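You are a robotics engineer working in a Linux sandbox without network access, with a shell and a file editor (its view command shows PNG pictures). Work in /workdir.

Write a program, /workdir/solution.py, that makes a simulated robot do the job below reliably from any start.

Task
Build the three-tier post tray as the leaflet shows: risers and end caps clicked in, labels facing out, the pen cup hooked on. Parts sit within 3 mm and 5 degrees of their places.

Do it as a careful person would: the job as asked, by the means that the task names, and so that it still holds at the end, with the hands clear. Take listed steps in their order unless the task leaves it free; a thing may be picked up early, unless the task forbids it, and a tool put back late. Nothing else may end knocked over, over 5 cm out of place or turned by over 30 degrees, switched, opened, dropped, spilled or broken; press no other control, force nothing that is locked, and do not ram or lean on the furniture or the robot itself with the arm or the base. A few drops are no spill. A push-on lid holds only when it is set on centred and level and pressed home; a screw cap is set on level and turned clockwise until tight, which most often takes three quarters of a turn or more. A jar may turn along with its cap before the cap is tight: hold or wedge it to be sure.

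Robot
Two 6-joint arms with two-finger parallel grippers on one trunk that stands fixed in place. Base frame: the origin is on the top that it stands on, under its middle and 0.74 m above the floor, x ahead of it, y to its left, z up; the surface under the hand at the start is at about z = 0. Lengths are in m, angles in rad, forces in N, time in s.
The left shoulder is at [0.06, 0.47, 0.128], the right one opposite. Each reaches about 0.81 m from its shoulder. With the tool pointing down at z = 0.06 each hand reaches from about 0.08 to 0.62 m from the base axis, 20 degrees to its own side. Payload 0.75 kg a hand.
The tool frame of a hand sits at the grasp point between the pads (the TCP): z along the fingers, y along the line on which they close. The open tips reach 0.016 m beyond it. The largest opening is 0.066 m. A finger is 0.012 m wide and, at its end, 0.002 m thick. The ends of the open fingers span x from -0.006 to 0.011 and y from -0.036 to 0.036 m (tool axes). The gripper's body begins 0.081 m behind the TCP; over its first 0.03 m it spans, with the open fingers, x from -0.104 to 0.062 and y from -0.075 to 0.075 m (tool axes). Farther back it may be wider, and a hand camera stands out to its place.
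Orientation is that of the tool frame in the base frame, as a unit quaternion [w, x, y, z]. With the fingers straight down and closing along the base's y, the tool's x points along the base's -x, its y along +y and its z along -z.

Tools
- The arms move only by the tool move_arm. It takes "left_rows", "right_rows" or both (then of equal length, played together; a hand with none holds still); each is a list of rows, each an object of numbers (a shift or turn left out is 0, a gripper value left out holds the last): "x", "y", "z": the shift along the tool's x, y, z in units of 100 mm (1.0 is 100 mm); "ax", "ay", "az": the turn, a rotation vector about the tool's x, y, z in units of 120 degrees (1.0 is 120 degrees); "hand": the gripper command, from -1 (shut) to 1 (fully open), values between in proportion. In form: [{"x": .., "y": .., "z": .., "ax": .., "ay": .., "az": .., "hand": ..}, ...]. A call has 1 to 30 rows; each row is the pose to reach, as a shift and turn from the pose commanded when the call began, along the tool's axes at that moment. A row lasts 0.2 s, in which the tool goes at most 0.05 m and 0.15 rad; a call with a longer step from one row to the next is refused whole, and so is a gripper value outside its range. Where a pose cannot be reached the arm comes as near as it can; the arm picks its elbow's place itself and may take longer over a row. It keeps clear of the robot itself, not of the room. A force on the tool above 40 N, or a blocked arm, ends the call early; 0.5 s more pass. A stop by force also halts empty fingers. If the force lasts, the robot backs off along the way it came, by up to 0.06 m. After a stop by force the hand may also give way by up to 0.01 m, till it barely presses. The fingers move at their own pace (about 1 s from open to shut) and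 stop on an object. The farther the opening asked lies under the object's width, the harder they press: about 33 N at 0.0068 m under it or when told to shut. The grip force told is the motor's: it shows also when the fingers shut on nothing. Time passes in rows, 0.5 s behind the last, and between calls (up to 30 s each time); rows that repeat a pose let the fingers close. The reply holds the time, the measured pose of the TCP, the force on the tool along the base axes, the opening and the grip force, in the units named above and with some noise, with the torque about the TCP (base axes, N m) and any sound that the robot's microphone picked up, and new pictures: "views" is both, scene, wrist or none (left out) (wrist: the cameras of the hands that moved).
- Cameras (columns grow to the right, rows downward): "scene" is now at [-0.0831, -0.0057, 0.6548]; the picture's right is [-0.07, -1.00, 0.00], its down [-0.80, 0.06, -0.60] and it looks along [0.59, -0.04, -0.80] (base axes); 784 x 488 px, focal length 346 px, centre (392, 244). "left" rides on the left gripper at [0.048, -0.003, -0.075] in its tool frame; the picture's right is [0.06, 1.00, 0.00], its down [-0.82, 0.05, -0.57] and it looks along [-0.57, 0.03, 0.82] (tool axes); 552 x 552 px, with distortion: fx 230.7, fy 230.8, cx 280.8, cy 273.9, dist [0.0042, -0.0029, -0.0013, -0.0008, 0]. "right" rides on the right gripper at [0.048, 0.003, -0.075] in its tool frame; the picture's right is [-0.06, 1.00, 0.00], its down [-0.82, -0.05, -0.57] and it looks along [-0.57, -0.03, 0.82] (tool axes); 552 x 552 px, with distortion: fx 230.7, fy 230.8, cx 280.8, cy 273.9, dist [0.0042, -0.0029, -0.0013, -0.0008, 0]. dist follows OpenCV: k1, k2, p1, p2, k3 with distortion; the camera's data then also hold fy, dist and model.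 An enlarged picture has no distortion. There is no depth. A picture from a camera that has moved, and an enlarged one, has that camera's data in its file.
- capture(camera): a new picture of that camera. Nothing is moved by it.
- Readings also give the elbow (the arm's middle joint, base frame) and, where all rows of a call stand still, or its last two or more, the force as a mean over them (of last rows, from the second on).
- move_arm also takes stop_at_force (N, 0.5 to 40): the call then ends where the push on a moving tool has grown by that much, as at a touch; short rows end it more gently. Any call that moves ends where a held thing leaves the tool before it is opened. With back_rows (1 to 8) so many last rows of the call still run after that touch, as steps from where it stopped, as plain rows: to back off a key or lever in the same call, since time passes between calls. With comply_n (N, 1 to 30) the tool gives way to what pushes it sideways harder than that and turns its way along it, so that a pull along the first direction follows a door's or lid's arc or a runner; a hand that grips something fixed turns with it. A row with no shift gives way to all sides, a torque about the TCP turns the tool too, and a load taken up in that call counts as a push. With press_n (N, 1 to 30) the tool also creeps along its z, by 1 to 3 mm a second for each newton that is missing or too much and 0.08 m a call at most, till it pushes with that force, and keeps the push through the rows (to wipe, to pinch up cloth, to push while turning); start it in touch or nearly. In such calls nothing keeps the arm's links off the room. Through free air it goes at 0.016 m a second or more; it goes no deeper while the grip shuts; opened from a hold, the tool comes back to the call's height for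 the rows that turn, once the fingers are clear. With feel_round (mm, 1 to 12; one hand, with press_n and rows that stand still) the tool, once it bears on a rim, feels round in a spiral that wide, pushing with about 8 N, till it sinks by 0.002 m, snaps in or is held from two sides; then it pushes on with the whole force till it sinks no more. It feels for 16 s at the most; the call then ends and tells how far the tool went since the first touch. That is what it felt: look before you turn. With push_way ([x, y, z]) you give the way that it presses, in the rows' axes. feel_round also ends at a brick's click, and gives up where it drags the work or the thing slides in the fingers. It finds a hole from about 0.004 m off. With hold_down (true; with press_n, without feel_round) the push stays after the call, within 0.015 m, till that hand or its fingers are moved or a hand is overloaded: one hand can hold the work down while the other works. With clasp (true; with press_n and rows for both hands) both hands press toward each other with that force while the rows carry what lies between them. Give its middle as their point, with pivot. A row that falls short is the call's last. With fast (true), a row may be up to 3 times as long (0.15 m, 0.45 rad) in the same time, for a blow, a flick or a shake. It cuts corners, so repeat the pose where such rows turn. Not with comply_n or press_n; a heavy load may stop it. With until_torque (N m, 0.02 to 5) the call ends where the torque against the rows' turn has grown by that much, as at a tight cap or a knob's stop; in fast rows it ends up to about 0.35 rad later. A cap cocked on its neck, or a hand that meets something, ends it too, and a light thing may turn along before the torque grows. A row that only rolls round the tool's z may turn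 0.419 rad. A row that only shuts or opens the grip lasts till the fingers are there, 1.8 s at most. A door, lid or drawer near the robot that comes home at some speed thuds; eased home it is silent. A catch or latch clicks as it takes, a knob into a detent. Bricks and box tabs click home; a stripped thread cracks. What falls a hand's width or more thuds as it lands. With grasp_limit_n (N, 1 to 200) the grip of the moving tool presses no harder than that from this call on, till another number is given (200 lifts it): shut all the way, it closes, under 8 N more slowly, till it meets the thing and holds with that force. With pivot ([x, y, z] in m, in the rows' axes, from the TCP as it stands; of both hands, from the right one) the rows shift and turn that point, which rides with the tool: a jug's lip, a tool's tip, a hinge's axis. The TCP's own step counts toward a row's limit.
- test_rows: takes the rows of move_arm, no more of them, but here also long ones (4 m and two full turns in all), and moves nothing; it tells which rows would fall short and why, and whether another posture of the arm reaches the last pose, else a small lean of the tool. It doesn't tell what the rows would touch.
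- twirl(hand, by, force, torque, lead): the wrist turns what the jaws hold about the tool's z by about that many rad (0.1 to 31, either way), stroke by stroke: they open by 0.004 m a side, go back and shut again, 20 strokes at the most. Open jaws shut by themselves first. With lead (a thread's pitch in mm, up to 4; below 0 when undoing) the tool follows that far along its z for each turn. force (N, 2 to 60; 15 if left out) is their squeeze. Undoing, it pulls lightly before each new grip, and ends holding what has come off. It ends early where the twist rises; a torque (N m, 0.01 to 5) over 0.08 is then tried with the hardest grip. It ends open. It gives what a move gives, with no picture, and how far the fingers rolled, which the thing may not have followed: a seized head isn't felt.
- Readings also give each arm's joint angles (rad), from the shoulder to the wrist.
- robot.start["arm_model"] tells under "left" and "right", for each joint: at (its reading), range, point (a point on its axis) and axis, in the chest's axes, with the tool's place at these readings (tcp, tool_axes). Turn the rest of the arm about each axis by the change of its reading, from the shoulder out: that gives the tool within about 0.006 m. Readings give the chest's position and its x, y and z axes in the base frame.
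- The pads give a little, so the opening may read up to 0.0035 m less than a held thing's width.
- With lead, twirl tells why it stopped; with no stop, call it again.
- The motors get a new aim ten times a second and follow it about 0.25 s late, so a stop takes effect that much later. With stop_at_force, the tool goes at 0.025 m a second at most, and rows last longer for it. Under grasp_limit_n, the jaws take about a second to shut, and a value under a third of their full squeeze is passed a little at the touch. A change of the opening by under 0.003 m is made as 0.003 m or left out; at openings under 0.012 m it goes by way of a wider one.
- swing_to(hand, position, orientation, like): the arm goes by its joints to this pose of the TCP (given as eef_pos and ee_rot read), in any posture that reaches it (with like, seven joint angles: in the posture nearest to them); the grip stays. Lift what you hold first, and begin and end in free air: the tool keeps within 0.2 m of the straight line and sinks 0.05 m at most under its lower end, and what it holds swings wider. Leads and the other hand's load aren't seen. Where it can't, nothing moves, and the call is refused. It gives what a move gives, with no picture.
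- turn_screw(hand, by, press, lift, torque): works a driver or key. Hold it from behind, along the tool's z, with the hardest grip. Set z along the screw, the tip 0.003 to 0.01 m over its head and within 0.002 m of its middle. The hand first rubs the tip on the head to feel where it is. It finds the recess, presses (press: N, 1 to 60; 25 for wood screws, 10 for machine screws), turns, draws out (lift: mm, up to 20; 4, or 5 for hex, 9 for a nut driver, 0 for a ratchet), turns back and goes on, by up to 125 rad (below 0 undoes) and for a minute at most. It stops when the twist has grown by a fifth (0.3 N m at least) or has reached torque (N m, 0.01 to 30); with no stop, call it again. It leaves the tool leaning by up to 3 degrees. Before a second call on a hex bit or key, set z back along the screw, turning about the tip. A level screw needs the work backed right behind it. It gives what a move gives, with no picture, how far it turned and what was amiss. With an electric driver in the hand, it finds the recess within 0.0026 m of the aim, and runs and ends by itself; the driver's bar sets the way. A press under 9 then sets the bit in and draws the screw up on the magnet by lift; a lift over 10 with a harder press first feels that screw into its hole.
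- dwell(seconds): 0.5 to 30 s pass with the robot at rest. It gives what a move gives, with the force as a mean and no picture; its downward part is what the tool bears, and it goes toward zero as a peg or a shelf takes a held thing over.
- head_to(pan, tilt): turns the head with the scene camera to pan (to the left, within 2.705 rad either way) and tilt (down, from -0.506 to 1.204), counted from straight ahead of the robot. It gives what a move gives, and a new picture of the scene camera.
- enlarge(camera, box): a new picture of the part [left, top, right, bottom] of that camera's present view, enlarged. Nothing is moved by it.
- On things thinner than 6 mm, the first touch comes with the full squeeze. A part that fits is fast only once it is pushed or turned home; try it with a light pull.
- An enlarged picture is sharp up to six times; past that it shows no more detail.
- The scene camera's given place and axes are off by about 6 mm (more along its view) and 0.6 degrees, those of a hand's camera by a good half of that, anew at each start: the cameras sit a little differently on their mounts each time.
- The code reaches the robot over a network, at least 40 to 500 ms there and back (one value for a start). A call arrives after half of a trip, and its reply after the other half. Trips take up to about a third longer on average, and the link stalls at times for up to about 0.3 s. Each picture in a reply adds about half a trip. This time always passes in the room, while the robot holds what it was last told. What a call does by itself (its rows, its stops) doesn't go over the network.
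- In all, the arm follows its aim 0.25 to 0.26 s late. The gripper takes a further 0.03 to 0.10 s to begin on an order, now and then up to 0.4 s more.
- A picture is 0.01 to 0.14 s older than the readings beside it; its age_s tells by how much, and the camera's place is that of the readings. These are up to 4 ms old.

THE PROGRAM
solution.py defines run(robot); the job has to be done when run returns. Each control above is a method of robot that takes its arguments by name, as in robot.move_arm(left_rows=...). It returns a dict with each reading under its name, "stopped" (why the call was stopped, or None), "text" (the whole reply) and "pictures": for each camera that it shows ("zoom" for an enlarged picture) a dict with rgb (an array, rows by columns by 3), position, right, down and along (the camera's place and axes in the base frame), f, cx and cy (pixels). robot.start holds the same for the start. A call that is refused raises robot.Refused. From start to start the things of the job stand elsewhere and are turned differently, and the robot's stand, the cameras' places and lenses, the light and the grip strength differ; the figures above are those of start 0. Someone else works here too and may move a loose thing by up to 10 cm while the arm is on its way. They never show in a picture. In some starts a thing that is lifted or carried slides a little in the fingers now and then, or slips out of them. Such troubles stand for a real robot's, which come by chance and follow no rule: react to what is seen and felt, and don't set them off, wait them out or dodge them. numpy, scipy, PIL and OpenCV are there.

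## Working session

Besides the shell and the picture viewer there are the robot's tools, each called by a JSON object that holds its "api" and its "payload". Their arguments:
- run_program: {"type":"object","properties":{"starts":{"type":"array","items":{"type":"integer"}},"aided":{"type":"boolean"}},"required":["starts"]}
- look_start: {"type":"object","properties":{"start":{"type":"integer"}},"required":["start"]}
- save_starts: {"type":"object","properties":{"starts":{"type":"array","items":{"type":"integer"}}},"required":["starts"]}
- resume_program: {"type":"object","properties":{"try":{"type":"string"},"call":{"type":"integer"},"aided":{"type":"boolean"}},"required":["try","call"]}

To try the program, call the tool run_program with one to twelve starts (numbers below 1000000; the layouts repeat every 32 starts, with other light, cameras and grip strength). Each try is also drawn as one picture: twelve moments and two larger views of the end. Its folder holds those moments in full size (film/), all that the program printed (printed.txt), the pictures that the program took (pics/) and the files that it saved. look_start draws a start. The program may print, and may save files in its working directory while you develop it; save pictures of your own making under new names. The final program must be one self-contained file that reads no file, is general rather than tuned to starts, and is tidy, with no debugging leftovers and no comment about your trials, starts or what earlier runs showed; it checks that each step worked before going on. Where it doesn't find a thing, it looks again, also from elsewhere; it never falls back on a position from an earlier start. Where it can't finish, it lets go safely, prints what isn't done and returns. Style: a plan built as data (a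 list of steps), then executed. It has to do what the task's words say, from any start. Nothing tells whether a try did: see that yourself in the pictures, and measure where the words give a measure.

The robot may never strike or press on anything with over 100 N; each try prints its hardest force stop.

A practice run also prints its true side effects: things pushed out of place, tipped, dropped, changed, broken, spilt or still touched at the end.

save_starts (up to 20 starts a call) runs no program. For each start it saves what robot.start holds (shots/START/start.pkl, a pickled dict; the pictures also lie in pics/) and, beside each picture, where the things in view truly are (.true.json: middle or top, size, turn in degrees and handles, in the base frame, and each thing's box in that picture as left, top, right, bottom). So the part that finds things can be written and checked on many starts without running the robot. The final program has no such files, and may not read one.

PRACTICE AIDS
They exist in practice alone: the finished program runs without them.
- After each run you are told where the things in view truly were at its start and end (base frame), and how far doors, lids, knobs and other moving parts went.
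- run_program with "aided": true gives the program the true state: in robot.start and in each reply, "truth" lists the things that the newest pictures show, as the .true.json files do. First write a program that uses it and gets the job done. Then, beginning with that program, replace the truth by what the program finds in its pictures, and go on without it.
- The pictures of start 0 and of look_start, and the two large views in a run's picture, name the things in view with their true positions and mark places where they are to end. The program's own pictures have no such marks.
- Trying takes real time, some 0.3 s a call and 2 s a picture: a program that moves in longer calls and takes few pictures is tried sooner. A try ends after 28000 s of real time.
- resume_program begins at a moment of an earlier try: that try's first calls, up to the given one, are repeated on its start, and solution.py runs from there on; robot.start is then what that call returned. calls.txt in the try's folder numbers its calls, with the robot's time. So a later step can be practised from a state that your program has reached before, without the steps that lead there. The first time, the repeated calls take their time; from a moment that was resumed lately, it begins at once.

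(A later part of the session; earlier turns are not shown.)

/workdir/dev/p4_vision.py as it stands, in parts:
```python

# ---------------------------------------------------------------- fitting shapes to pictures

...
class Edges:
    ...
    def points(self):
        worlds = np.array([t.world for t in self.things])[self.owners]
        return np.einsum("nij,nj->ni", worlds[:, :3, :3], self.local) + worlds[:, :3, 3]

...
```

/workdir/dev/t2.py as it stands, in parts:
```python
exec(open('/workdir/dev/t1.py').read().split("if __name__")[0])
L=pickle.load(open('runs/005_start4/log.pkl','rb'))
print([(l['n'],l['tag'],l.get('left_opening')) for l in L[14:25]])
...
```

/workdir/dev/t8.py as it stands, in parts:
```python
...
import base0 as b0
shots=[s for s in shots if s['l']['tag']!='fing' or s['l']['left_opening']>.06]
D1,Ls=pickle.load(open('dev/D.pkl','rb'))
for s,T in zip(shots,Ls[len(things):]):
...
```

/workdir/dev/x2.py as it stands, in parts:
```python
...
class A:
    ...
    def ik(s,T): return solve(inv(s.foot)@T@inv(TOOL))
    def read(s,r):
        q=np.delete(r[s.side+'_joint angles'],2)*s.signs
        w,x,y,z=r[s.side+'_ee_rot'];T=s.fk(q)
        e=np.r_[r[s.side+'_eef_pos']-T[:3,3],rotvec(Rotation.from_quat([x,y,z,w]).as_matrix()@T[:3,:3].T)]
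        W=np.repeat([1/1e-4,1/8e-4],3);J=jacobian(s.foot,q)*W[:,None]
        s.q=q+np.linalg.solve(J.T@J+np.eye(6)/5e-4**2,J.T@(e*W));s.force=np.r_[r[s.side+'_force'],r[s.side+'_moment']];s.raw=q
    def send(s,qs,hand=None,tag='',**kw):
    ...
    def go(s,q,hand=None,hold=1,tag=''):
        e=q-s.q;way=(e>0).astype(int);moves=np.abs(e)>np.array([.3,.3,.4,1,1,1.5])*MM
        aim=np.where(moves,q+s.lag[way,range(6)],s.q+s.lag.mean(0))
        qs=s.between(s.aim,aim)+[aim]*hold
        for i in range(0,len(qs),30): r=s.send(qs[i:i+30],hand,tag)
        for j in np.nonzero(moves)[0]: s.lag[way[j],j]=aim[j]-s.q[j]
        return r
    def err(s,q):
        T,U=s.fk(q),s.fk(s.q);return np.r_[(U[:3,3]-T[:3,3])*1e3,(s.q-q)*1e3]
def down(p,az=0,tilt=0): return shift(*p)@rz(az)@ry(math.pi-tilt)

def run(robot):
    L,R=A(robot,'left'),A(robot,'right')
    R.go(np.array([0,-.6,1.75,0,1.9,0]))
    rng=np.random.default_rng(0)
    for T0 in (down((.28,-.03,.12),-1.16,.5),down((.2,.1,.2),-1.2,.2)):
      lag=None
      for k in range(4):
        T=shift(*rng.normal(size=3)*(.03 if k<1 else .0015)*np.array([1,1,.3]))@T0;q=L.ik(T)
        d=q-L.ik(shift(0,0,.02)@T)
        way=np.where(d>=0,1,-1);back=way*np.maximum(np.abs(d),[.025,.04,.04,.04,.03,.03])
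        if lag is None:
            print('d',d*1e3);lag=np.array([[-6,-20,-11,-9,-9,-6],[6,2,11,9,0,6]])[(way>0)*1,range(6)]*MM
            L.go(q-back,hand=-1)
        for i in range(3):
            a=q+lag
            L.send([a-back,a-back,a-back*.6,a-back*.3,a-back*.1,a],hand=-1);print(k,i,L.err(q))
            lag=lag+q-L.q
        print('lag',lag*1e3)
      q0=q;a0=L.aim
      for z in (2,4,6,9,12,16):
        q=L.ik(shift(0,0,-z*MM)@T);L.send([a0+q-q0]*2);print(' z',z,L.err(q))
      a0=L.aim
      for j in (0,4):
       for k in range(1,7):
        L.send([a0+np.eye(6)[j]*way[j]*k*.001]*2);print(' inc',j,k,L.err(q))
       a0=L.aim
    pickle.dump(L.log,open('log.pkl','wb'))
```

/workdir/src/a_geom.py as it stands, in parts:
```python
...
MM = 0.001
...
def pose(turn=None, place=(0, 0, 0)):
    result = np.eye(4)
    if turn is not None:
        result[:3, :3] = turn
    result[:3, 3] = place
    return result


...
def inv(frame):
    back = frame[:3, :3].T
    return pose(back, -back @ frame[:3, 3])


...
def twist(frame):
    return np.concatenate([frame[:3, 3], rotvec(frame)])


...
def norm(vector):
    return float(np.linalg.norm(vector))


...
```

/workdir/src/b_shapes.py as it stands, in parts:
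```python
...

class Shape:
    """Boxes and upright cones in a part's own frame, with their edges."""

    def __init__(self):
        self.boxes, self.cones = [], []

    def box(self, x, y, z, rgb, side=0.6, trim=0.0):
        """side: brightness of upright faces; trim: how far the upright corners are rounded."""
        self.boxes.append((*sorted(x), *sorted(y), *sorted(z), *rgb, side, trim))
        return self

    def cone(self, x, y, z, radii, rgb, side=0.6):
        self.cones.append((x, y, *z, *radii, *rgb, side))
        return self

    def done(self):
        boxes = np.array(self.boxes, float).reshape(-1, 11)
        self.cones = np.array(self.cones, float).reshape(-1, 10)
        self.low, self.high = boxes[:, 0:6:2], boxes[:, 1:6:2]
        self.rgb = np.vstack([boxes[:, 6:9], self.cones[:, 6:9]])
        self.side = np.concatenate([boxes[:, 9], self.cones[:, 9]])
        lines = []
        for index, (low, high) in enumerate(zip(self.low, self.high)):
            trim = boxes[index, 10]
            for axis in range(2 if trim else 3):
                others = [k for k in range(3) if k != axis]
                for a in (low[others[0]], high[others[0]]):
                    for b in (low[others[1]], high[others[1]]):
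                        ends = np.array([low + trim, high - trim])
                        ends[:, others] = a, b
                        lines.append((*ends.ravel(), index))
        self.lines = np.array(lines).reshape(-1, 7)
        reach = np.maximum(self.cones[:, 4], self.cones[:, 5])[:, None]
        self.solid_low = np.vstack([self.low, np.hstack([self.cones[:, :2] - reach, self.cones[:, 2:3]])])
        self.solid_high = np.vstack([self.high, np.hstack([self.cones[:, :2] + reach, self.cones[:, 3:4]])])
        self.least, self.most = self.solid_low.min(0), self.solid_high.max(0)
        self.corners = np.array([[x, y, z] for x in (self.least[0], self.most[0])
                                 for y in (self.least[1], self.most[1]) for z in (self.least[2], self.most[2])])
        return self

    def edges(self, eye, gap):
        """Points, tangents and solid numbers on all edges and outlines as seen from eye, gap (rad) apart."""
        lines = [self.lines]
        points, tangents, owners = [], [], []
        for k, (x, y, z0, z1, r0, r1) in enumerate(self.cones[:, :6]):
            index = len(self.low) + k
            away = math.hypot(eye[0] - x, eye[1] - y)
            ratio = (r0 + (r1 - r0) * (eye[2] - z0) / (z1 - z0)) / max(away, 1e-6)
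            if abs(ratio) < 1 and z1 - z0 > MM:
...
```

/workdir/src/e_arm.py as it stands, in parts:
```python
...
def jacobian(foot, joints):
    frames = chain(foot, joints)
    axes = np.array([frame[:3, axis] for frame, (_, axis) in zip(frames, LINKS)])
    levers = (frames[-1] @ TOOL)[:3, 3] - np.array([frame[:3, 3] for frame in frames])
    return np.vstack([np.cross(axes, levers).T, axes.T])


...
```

```bash
cd /workdir; cat runs/007_start4/printed.txt | head -42
```

```text
d [  0.   17.1  42.   -0.3 -59.1   0.5]
0 0 [ 0.9  1.5 -3.6  2.1  4.2  2.9  2.4  1.3  1.8]
0 1 [ 0.1 -0.3 -1.5 -1.   1.8  2.6  3.7 -5.5 -6.3]
0 2 [-0.5  0.9  1.4 -0.8 -4.1  1.3  2.9  3.7  4.5]
lag [  5.8   0.1   4.2 -18.   -8.6   6. ]
1 0 [  1.9  -1.5  -0.3   2.7   8.  -12.1  -2.2   5.7   1.3]
1 1 [-0.5  0.6 -1.   0.7 -0.8  4.3 -4.2 -2.3  3.2]
1 2 [ 0.7 -0.5  0.7  0.2  0.9 -3.   2.6  0.2 -5.6]
lag [  2.3  -8.   15.  -14.2 -12.2   7.1]
2 0 [-0.2  0.4  0.7  0.6 -3.7  4.5 -3.  -4.2  2.6]
2 1 [-1.7  0.  -0.9 -5.3 -0.7  3.4  9.7 -1.  -6.5]
2 2 [ 0.5  0.5  1.4  3.2 -3.1  0.6 -7.9  1.   5.3]
lag [  3.7  -0.5   6.5 -13.   -8.1   5.6]
3 0 [  0.9   0.4  -2.6   2.7   1.8   6.8  -3.4 -10.3   9. ]
3 1 [  0.   -2.3  -0.   -1.6   7.9 -13.2  -0.3   7.5   1.9]
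3 2 [-1.   2.1  0.7 -1.  -7.8  9.5  3.  -0.9 -6.9]
lag [  3.5  -2.4   3.3 -12.3  -4.4   1.7]
 z 2 [-0.9  1.9  0.6 -1.3 -6.9  8.8  4.8 -1.3 -8.8]
 z 4 [-0.4  1.5  1.1 -0.7 -5.8  4.9  4.8  1.6 -8.7]
 z 6 [-0.9  2.5  1.6 -0.9 -8.8  7.6  4.8  4.  -8.7]
 z 9 [-0.7  1.8  2.1 -0.9 -8.   4.9  4.4  4.2 -9.2]
 z 12 [-0.4  1.3  1.6 -0.8 -5.8  3.3  4.5  3.5 -9.2]
 z 16 [-0.4  1.6  1.8 -0.7 -6.6  3.5  4.5  4.6 -9.1]
 inc 0 1 [-0.4  1.6  1.6 -0.6 -6.   3.3  4.5  4.7 -9.1]
 inc 0 2 [-0.7  2.3  0.5 -0.5 -6.3  7.   4.7  3.4 -9.1]
 inc 0 3 [ 0.4  3.3 -0.2  1.9 -6.2  8.7  4.9  3.1 -9.2]
 inc 0 4 [ 1.4  3.6 -0.3  4.4 -6.   9.1  2.7  1.7 -6.4]
 inc 0 5 [ 1.4  3.6 -0.3  4.4 -6.   9.1  2.7  1.7 -6.4]
 inc 0 6 [ 1.4  3.6 -0.3  4.4 -6.   9.1  2.7  1.7 -6.4]
 inc 4 1 [ 2.   3.8 -0.3  4.6 -6.   9.1  6.4  1.6 -9.9]
 inc 4 2 [ 2.   3.8 -0.3  4.6 -6.   9.1  6.4  1.6 -9.9]
 inc 4 3 [ 2.   3.8 -0.3  4.6 -6.   9.1  6.4  1.6 -9.9]
 inc 4 4 [  2.    3.9  -0.3   4.3  -6.1   9.3   8.    1.7 -12.2]
 inc 4 5 [  2.    3.9  -0.3   4.3  -6.1   9.3   8.    1.7 -12.2]
 inc 4 6 [  2.    3.9  -0.3   4.3  -6.1   9.3   8.    1.7 -12.2]
d [  0.    7.9  58.1   0.9 -65.9  -3. ]
0 0 [ 3.   1.9 -4.1 -2.3  2.  11.4 22.5 -6.3 -6.4]
0 1 [-0.  -0.9 -0.1  0.2  3.4 -3.8 -1.4  1.3  2.2]
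0 2 [-0.6  0.1  1.8 -0.7 -1.7 -4.  -1.8  5.2  0.6]
lag [  8.8  -1.7   7.4 -10.3  -9.2  -2.4]
Traceback (most recent call last):
```

```bash
cd /workdir; python3 - <<'E'
s=open('dev/x1.py').read()
s=s[:s.index('def run(robot)')]+'''
def run(robot):
    L,R=A(robot,'left'),A(robot,'right')
    R.go(np.array([0,-.6,1.75,0,1.9,0]))
    T=down((.28,-.03,.12),-1.16,.5);q=L.ik(T)
    L.go(q,hand=-1)
    w=Rotation.from_matrix(T[:3,:3]).as_quat()
    r=robot.swing_to(hand='left',position=T[:3,3].tolist(),orientation=[float(w[3]),*map(float,w[:3])]);L.read(r);L.aim=q;L.command=T
    back=np.array([.025,.04,.04,.04,-.04,.03]);a=q
    def tau(): return (jacobian(L.foot,L.q).T@L.force*10)
    for i in range(6):
        L.send([a-back,a-back,a-back*.6,a-back*.3,a-back*.1,a]);print('same',L.err(q),tau())
    for i in range(4):
        L.send([a-back,a-back]+[a-back*k for k in np.linspace(.9,0,16)]);print('slow',L.err(q),tau())
    for i in range(3):
        L.send([a]*3);print('hold',L.err(q),tau())
    for k in range(1,15):
        L.send([a+np.eye(6)[0]*k*.0007]*2);print('waist',L.err(q),tau())
    a=L.aim
    for k in range(1,15):
        L.send([a+np.eye(6)[2]*k*.001]*2);print('elbow',L.err(q),tau())
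    pickle.dump(L.log,open('log.pkl','wb'))
'''
open('dev/x2.py','w').write(s)
E
cat src/a_geom.py src/e_arm.py dev/x2.py > solution.py
```

```text
(no output)
```

{"api": "run_program", "payload": {"starts": [4]}}

```text
start 4: the program ran to its end; ended at 70 s after 44 calls; force stops 0; side effects: none; picture: runs/008_start4/film.png
truly, at the start (base frame, m): black bottom tray middle [0.309, 0.106, 0.018], turned -4.0 degrees; blue middle tray middle [0.416, 0.369, 0.016], turned -92.0 degrees; orange top tray middle [0.504, -0.324, 0.016], turned -78.0 degrees; green label middle [0.334, -0.117, 0.014], turned -153.0 degrees; yellow label middle [0.16, -0.115, 0.014], turned 82.0 degrees; red label middle [0.195, -0.334, 0.014], turned 69.0 degrees; white divider middle [0.258, -0.25, 0.027], turned 0.0 degrees; white divider middle [0.289, -0.25, 0.027], turned 0.0 degrees; grey pen cup middle [0.557, -0.042, 0.035], turned 84.0 degrees; silver riser middle [0.283, 0.473, 0.044], turned -90.0 degrees; silver riser middle [0.283, 0.428, 0.044], turned -90.0 degrees; silver riser middle [0.283, 0.383, 0.044], turned -90.0 degrees; silver riser middle [0.283, 0.338, 0.044], turned -90.0 degrees; silver riser middle [0.283, 0.293, 0.044], turned -90.0 degrees; silver riser middle [0.283, 0.248, 0.044], turned -90.0 degrees; silver riser middle [0.235, 0.473, 0.044], turned -90.0 degrees
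truly, at the end (base frame, m): black bottom tray middle [0.309, 0.106, 0.018], turned -4.0 degrees; blue middle tray middle [0.416, 0.369, 0.016], turned -92.0 degrees; orange top tray middle [0.504, -0.324, 0.016], turned -78.0 degrees; green label middle [0.334, -0.117, 0.014], turned -153.0 degrees; yellow label middle [0.16, -0.115, 0.014], turned 82.0 degrees; red label middle [0.195, -0.334, 0.014], turned 69.0 degrees; white divider middle [0.258, -0.25, 0.027], turned 0.0 degrees; white divider middle [0.289, -0.25, 0.027], turned 0.0 degrees; grey pen cup middle [0.557, -0.042, 0.035], turned 84.0 degrees; silver riser middle [0.283, 0.473, 0.044], turned -90.0 degrees; silver riser middle [0.283, 0.428, 0.044], turned -90.0 degrees; silver riser middle [0.283, 0.383, 0.044], turned -90.0 degrees; silver riser middle [0.283, 0.338, 0.044], turned -90.0 degrees; silver riser middle [0.283, 0.293, 0.044], turned -90.0 degrees; silver riser middle [0.283, 0.248, 0.044], turned -90.0 degrees; silver riser middle [0.235, 0.473, 0.044], turned -90.0 degrees
8  -2.9  -0.7]
waist [-3.1  0.5 -5.3 -4.2  6.4  4.2 -2.4  2.9 -4.4] [ -2.9 -12.8 -10.5  -1.3  -2.7  -0.7]
waist [-2.4  0.9 -5.7 -2.9  6.6  4.9 -1.6  2.4 -3.3] [ -3.3 -14.4 -13.9  -1.3  -4.4  -0.6]
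waist [-2.4  0.9 -5.7 -2.9  6.6  4.9 -1.6  2.4 -3.3] [ -3.  -13.6 -12.5  -1.7  -3.9  -0.8]
waist [-1.5  1.3 -6.4 -0.9  8.   4.7 -2.2  2.4  0.6] [-8.4 -4.   1.5 -2.3  2.6 -0.2]
waist [-1.5  1.3 -6.4 -0.9  8.   4.7 -2.2  2.4  0.6] [-6.3 -5.3 -0.9 -2.   1.3 -0.7]
waist [-0.8  1.7 -6.7  0.5  8.3  5.  -2.2  2.6  2.5] [ -5.  -13.   -5.   -1.    0.7  -0. ]
waist [-1.   2.2 -7.4  0.5  7.7  8.4 -2.2  0.2  2.5] [-4.1 -6.4 -8.9 -1.  -3.2 -0.6]
waist [-0.4  2.5 -7.4  2.2  7.4  8.7 -3.6  0.2  3.9] [-9.5 -5.4 -1.5 -2.7  0.9 -0.4]
waist [ 0.5  2.6 -7.3  2.9  7.8  8.  -0.6 -0.3  3.5] [  0.9 -11.7  -7.    0.3  -0.8   0.3]
waist [ 0.5  2.6 -7.3  2.9  7.8  8.  -0.6 -0.3  3.5] [ 5.1 -8.7 -7.   1.6 -1.8  0.4]
waist [ 0.5  2.6 -7.3  2.9  7.8  8.  -0.6 -0.3  3.5] [ 0.5 -1.6 -2.7  0.4 -0.5  0.6]
waist [ 0.6  2.7 -7.2  3.2  7.6  8.2 -0.5 -0.3  3.6] [ 0.8 -6.6 -5.3  0.2 -0.9  0. ]
waist [ 1.5  3.4 -7.7  5.2  7.9  9.2 -0.4 -0.7  3.4] [ -6.9 -12.1 -13.6  -1.6  -5.1   0.1]
waist [ 1.9  3.5 -7.7  5.8  7.8  9.2 -0.2 -0.7  3.6] [-3.5 -9.9 -7.6 -0.7 -1.5  0.2]
elbow [ 1.9  3.5 -7.7  5.8  7.8  9.2 -0.2 -0.7  3.6] [-4.4 -8.9 -6.2 -1.1 -1.   0. ]
elbow [ 1.4  4.7 -8.6  5.9  7.4 10.8 -0.2  4.4  3.6] [-8.3 -0.7  8.2 -0.8  5.2  1. ]
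elbow [ 1.3  5.  -8.6  5.9  7.4 10.7 -0.3  6.   3.3] [ 2.7 -0.8 10.2  1.6  6.5  0.7]
elbow [ 1.9  5.2 -8.6  7.4  7.5 10.6 -1.7  5.9  4. ] [-1.6 -4.6 -3.3  0.1 -1.   0.5]
elbow [ 1.5  5.1 -9.8  6.9  9.6 10.5 -1.8  6.2  3.9] [-5.7 -6.3  0.8 -1.2  2.7 -0. ]
elbow [ 1.5  5.1 -9.8  6.9  9.6 10.5 -1.8  6.2  3.9] [ 0.4 -7.4  2.5  0.9  4.   0.7]
elbow [ 1.8  4.6 -9.6  7.   9.7 10.8 -2.1  2.5  3.5] [ -1.5 -11.5  -9.2  -0.1  -2.4   0.3]
elbow [ 1.8  4.6 -9.6  7.   9.7 10.8 -2.1  2.5  3.5] [-0.6 -8.3 -7.4  0.6 -1.8  0.7]
elbow [ 1.8  4.6 -9.6  7.   9.7 10.8 -2.1  2.5  3.5] [  2.7 -10.2  -8.1   1.4  -1.9   0.5]
elbow [  1.7   5.5 -11.5   7.4   9.5  17.4  -1.7  -2.9   4. ] [ -0.7 -11.1 -15.4   0.4  -6.4   0.5]
elbow [  1.7   5.5 -11.5   7.4   9.5  17.4  -1.7  -2.9   4. ] [ -0.8 -13.1 -16.1   0.5  -6.6   0.8]
elbow [  2.3   7.9 -13.6   7.7  10.   21.    8.1   2.3  -4.3] [-2.4 -3.2  0.8 -0.6  1.   0.4]
elbow [  2.3   7.9 -13.6   7.7  10.1  20.9   8.4   2.4  -4.3] [ 0.4 -6.1 -6.9  0.2 -2.4  0.4]
elbow [  1.    8.2 -14.    7.8  10.1  20.8   0.1   7.3  -1.2] [-1.3 -3.7  2.2 -0.6  1.9 -0.5]
```

```bash
cd /workdir; cat runs/008_start4/printed.txt | head -22
```

```text
same [-3.4  0.7 -4.7 -5.3  3.3  7.6  0.4 -0.2 -5.8] [ -5.  -17.2 -13.4  -2.1  -3.4  -0.9]
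same [-2.9  0.3 -5.3 -4.7  7.5  2.2 -0.1  4.4  0.5] [ -3.6 -12.5 -10.5  -1.2  -2.9  -0.5]
same [-3.5  1.4 -4.3 -4.9  2.9  5.4  0.   6.8 -6.3] [ -4.7 -12.5 -13.   -2.3  -4.6  -0.9]
same [-2.6 -0.1 -6.5 -2.7 10.   2.5 -6.8  0.9  3.4] [ -1.2 -10.4  -3.3  -1.3   0.7  -0.8]
same [-3.3 -0.3 -5.2 -4.8  7.7  2.2 -4.1  2.3 -1.6] [  1.6 -15.4 -14.1  -0.7  -4.5  -1. ]
same [-1.3  0.  -5.4 -2.1 10.6 -2.6 -0.5  6.4 -4.8] [ -0.5 -14.9 -13.8  -0.8  -4.2  -0.4]
slow [-3.5  0.2 -5.  -5.9  5.8  4.2  0.7  2.4 -9.7] [ -2.3 -13.2 -10.9  -1.   -3.5  -0.4]
slow [-2.8 -0.2 -6.3 -3.   9.9  1.7 -7.2  2.2  2.3] [ -4.6 -10.8  -4.6  -1.8  -0.3  -0.5]
slow [-1.7  1.  -6.2 -2.1  6.   8.9 -0.1 -4.8  3.8] [ -0.4 -11.9  -9.4   0.2  -2.4   0.3]
slow [-3.3  0.5 -5.4 -4.7  6.3  4.3 -2.1  3.  -4.5] [-2.7 -8.1 -7.6 -1.6 -2.2 -0.8]
hold [-3.1  0.5 -5.3 -4.2  6.4  4.2 -2.4  2.9 -4.4] [ -0.6 -12.7 -10.8  -1.4  -2.9  -1.2]
hold [-3.1  0.5 -5.3 -4.2  6.4  4.2 -2.4  2.9 -4.4] [ -0.6  -9.3 -11.2  -1.2  -4.   -0.8]
hold [-3.1  0.5 -5.3 -4.2  6.4  4.2 -2.4  2.9 -4.4] [ -7.  -13.7 -10.9  -2.8  -2.9  -0.7]
waist [-3.1  0.5 -5.3 -4.2  6.4  4.2 -2.4  2.9 -4.4] [ -2.9 -12.8 -10.5  -1.3  -2.7  -0.7]
waist [-2.4  0.9 -5.7 -2.9  6.6  4.9 -1.6  2.4 -3.3] [ -3.3 -14.4 -13.9  -1.3  -4.4  -0.6]
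waist [-2.4  0.9 -5.7 -2.9  6.6  4.9 -1.6  2.4 -3.3] [ -3.  -13.6 -12.5  -1.7  -3.9  -0.8]
waist [-1.5  1.3 -6.4 -0.9  8.   4.7 -2.2  2.4  0.6] [-8.4 -4.   1.5 -2.3  2.6 -0.2]
waist [-1.5  1.3 -6.4 -0.9  8.   4.7 -2.2  2.4  0.6] [-6.3 -5.3 -0.9 -2.   1.3 -0.7]
waist [-0.8  1.7 -6.7  0.5  8.3  5.  -2.2  2.6  2.5] [ -5.  -13.   -5.   -1.    0.7  -0. ]
waist [-1.   2.2 -7.4  0.5  7.7  8.4 -2.2  0.2  2.5] [-4.1 -6.4 -8.9 -1.  -3.2 -0.6]
waist [-0.4  2.5 -7.4  2.2  7.4  8.7 -3.6  0.2  3.9] [-9.5 -5.4 -1.5 -2.7  0.9 -0.4]
waist [ 0.5  2.6 -7.3  2.9  7.8  8.  -0.6 -0.3  3.5] [  0.9 -11.7  -7.    0.3  -0.8   0.3]
```

```bash
cd /workdir; python3 - <<'E'
import re,pickle
s=open('src/b_shapes.py').read()
s=s.replace('''    """Boxes and upright cones in a part's own frame, with their edges."""''','''    """Boxes and upright cones in a part's own frame, given in mm, with their edges."""''')
s=s.replace('''        self.boxes.append((*sorted(x), *sorted(y), *sorted(z), *rgb, side, trim))''','''        self.boxes.append((*np.sort([x, y, z]).ravel() * MM, *rgb, side, trim * MM))''')
s=s.replace('''        self.cones.append((x, y, *z, *radii, *rgb, side))''','''        self.cones.append((*np.array([x, y, *z, *radii]) * MM, *rgb, side))''')
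s=s.replace('''                                 for y in (self.least[1], self.most[1]) for z in (self.least[2], self.most[2])])
        return self
''','''                                 for y in (self.least[1], self.most[1]) for z in (self.least[2], self.most[2])])
        self.middle = (self.least + self.most) / 2
        dots = np.vstack([lattice(low, high, 0.012) for low, high in zip(self.solid_low, self.solid_high)])
        self.dots = dots[np.unique(np.rint(dots / 0.008), axis=0, return_index=True)[1]]
        return self

    def distance(self, points):
        """From each point to the nearest solid; below zero inside it."""
        out = np.maximum(self.solid_low - points[:, None], points[:, None] - self.solid_high)
        return (np.linalg.norm(np.maximum(out, 0), axis=2) + np.minimum(out.max(2), 0)).min(1)
''')
s=s.replace('''class Shape:''','''def lattice(low, high, gap):
    steps = [np.linspace(a, b, math.ceil((b - a) / gap) + 1) for a, b in zip(low, high)]
    return np.stack(np.meshgrid(*steps), -1).reshape(-1, len(steps))


class Shape:''')
open('src/b_shapes.py','w').write(s)
D=pickle.load(open('dev/D.pkl','rb'))
D=D[0] if isinstance(D,(tuple,list)) else D
print({k:round(float(v),1) for k,v in D.items()})
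L=pickle.load(open('runs/005_start4/log.pkl','rb'))
print([l['left_opening'] for l in L if l['tag']=='fing'])
import numpy as np,sys
sys.path.insert(0,'dev');from base0 import *
exec(open('src/a_geom.py').read())
for k in (0,4,9,17,30):
    s=pickle.load(open(f'shots/{k}/start.pkl','rb'))
    for h in ('left','right'):
        p=s['pictures'][h];C=pose(np.c_[p['right'],p['down'],p['along']],p['position'])
        print(k,h,np.round(twist(inv(read(s,h))@C),4),p['f'],p['cx'],p['rgb'].shape,end=' | ')
    print(s['chest position'],s['pictures']['scene']['f'],s['pictures']['scene']['position'])
E
```

```text
{'z0': -0.3, 'hx': 113.0, 'hy': 80.0, 'wall': 3.0, 'floor': 3.5, 'wh': 32.2, 'fh': 22.1, 'br': 10.0, 'bx': 122.2, 'by': 62.1, 'bh': 32.4, 'hr': 4.7, 'foot': 3.0, 'gx': 37.0, 'gg': 3.6, 'gt': 1.5, 'gd': 5.9, 'gh': 32.4, 'ghf': 22.2, 'rr': 7.8, 'rl': 55.5, 'pr': 3.6, 'pl': 10.2, 'pt': -0.9, 'ptr': 0.3, 'rkx': 130.4, 'rky': 40.2, 'rkh': 16.1, 'rko': 0.0, 'row': 24.0, 'pitch': 45.0, 'cr': 10.1, 'ch': 10.6, 'cc': 5.0, 'ctr': 7.0, 'lx': 26.9, 'ly': 4.1, 'lh': 28.4, 'ls': 2.0, 'lsh': 0.1, 'cx': 21.3, 'cy': 25.4, 'cz': 69.9, 'cw': 1.8, 'ccr': 2.0, 'hkx': 18.0, 'hky': 30.3, 'hkt': 2.7, 'hkd': 18.5, 'hkz': 70.0, 'hkw': 3.0, 'dl': 75.6, 'dt': 1.3, 'dh': 43.1, 'dp': 15.5, 'dz': 5.0, 'bx0': -59.3, 'bx1': 25.7, 'bhy': 129.9, 'bz': 5.1, 'rlx': -46.6, 'rlt': 1.7, 'rlh': 28.8, 'rly': 124.7, 'sy': 59.8, 'sg': 1.7, 'st': 4.2, 'sh': 18.4}
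[0.0659, 0.0331, 0.0169, 0.0]
0 left [ 0.0464 -0.0039 -0.0743 -0.491  -0.4611  1.4598] 230.7 280.8 (552, 552, 3) | 0 right [ 0.0479  0.0039 -0.0748 -0.4688 -0.4972  1.5743] 230.7 280.8 (552, 552, 3) | [-0.0001, 0.0001, 0.1282] 345.5 [-0.0831 -0.0057  0.6548]
4 left [ 0.0466 -0.0039 -0.0744 -0.4893 -0.4617  1.4612] 230.7 280.8 (552, 552, 3) | 4 right [ 0.0477  0.004  -0.0749 -0.4685 -0.4982  1.5745] 230.7 280.8 (552, 552, 3) | [-0.0001, -0.0, 0.1281] 311.6 [-0.0858  0.0031  0.6514]
9 left [ 0.0465 -0.0038 -0.0742 -0.4915 -0.4624  1.4593] 230.7 280.8 (552, 552, 3) | 9 right [ 0.0478  0.0035 -0.0749 -0.4701 -0.4979  1.5736] 230.7 280.8 (552, 552, 3) | [0.0, -0.0, 0.1282] 360.8 [-0.0881  0.0098  0.6496]
17 left [ 0.0465 -0.0042 -0.0742 -0.4904 -0.4623  1.4603] 230.7 280.8 (552, 552, 3) | 17 right [ 0.0476  0.004  -0.0746 -0.4685 -0.4967  1.5741] 230.7 280.8 (552, 552, 3) | [0.0, -0.0001, 0.1281] 352.8 [-0.0871 -0.0115  0.6509]
30 left [ 0.0465 -0.0037 -0.0742 -0.4892 -0.462   1.4589] 230.7 280.8 (552, 552, 3) | 30 right [ 0.0479  0.0038 -0.0748 -0.47   -0.4979  1.5736] 230.7 280.8 (552, 552, 3) | [-0.0001, 0.0, 0.128] 361.2 [-0.0878 -0.0043  0.6493]
```

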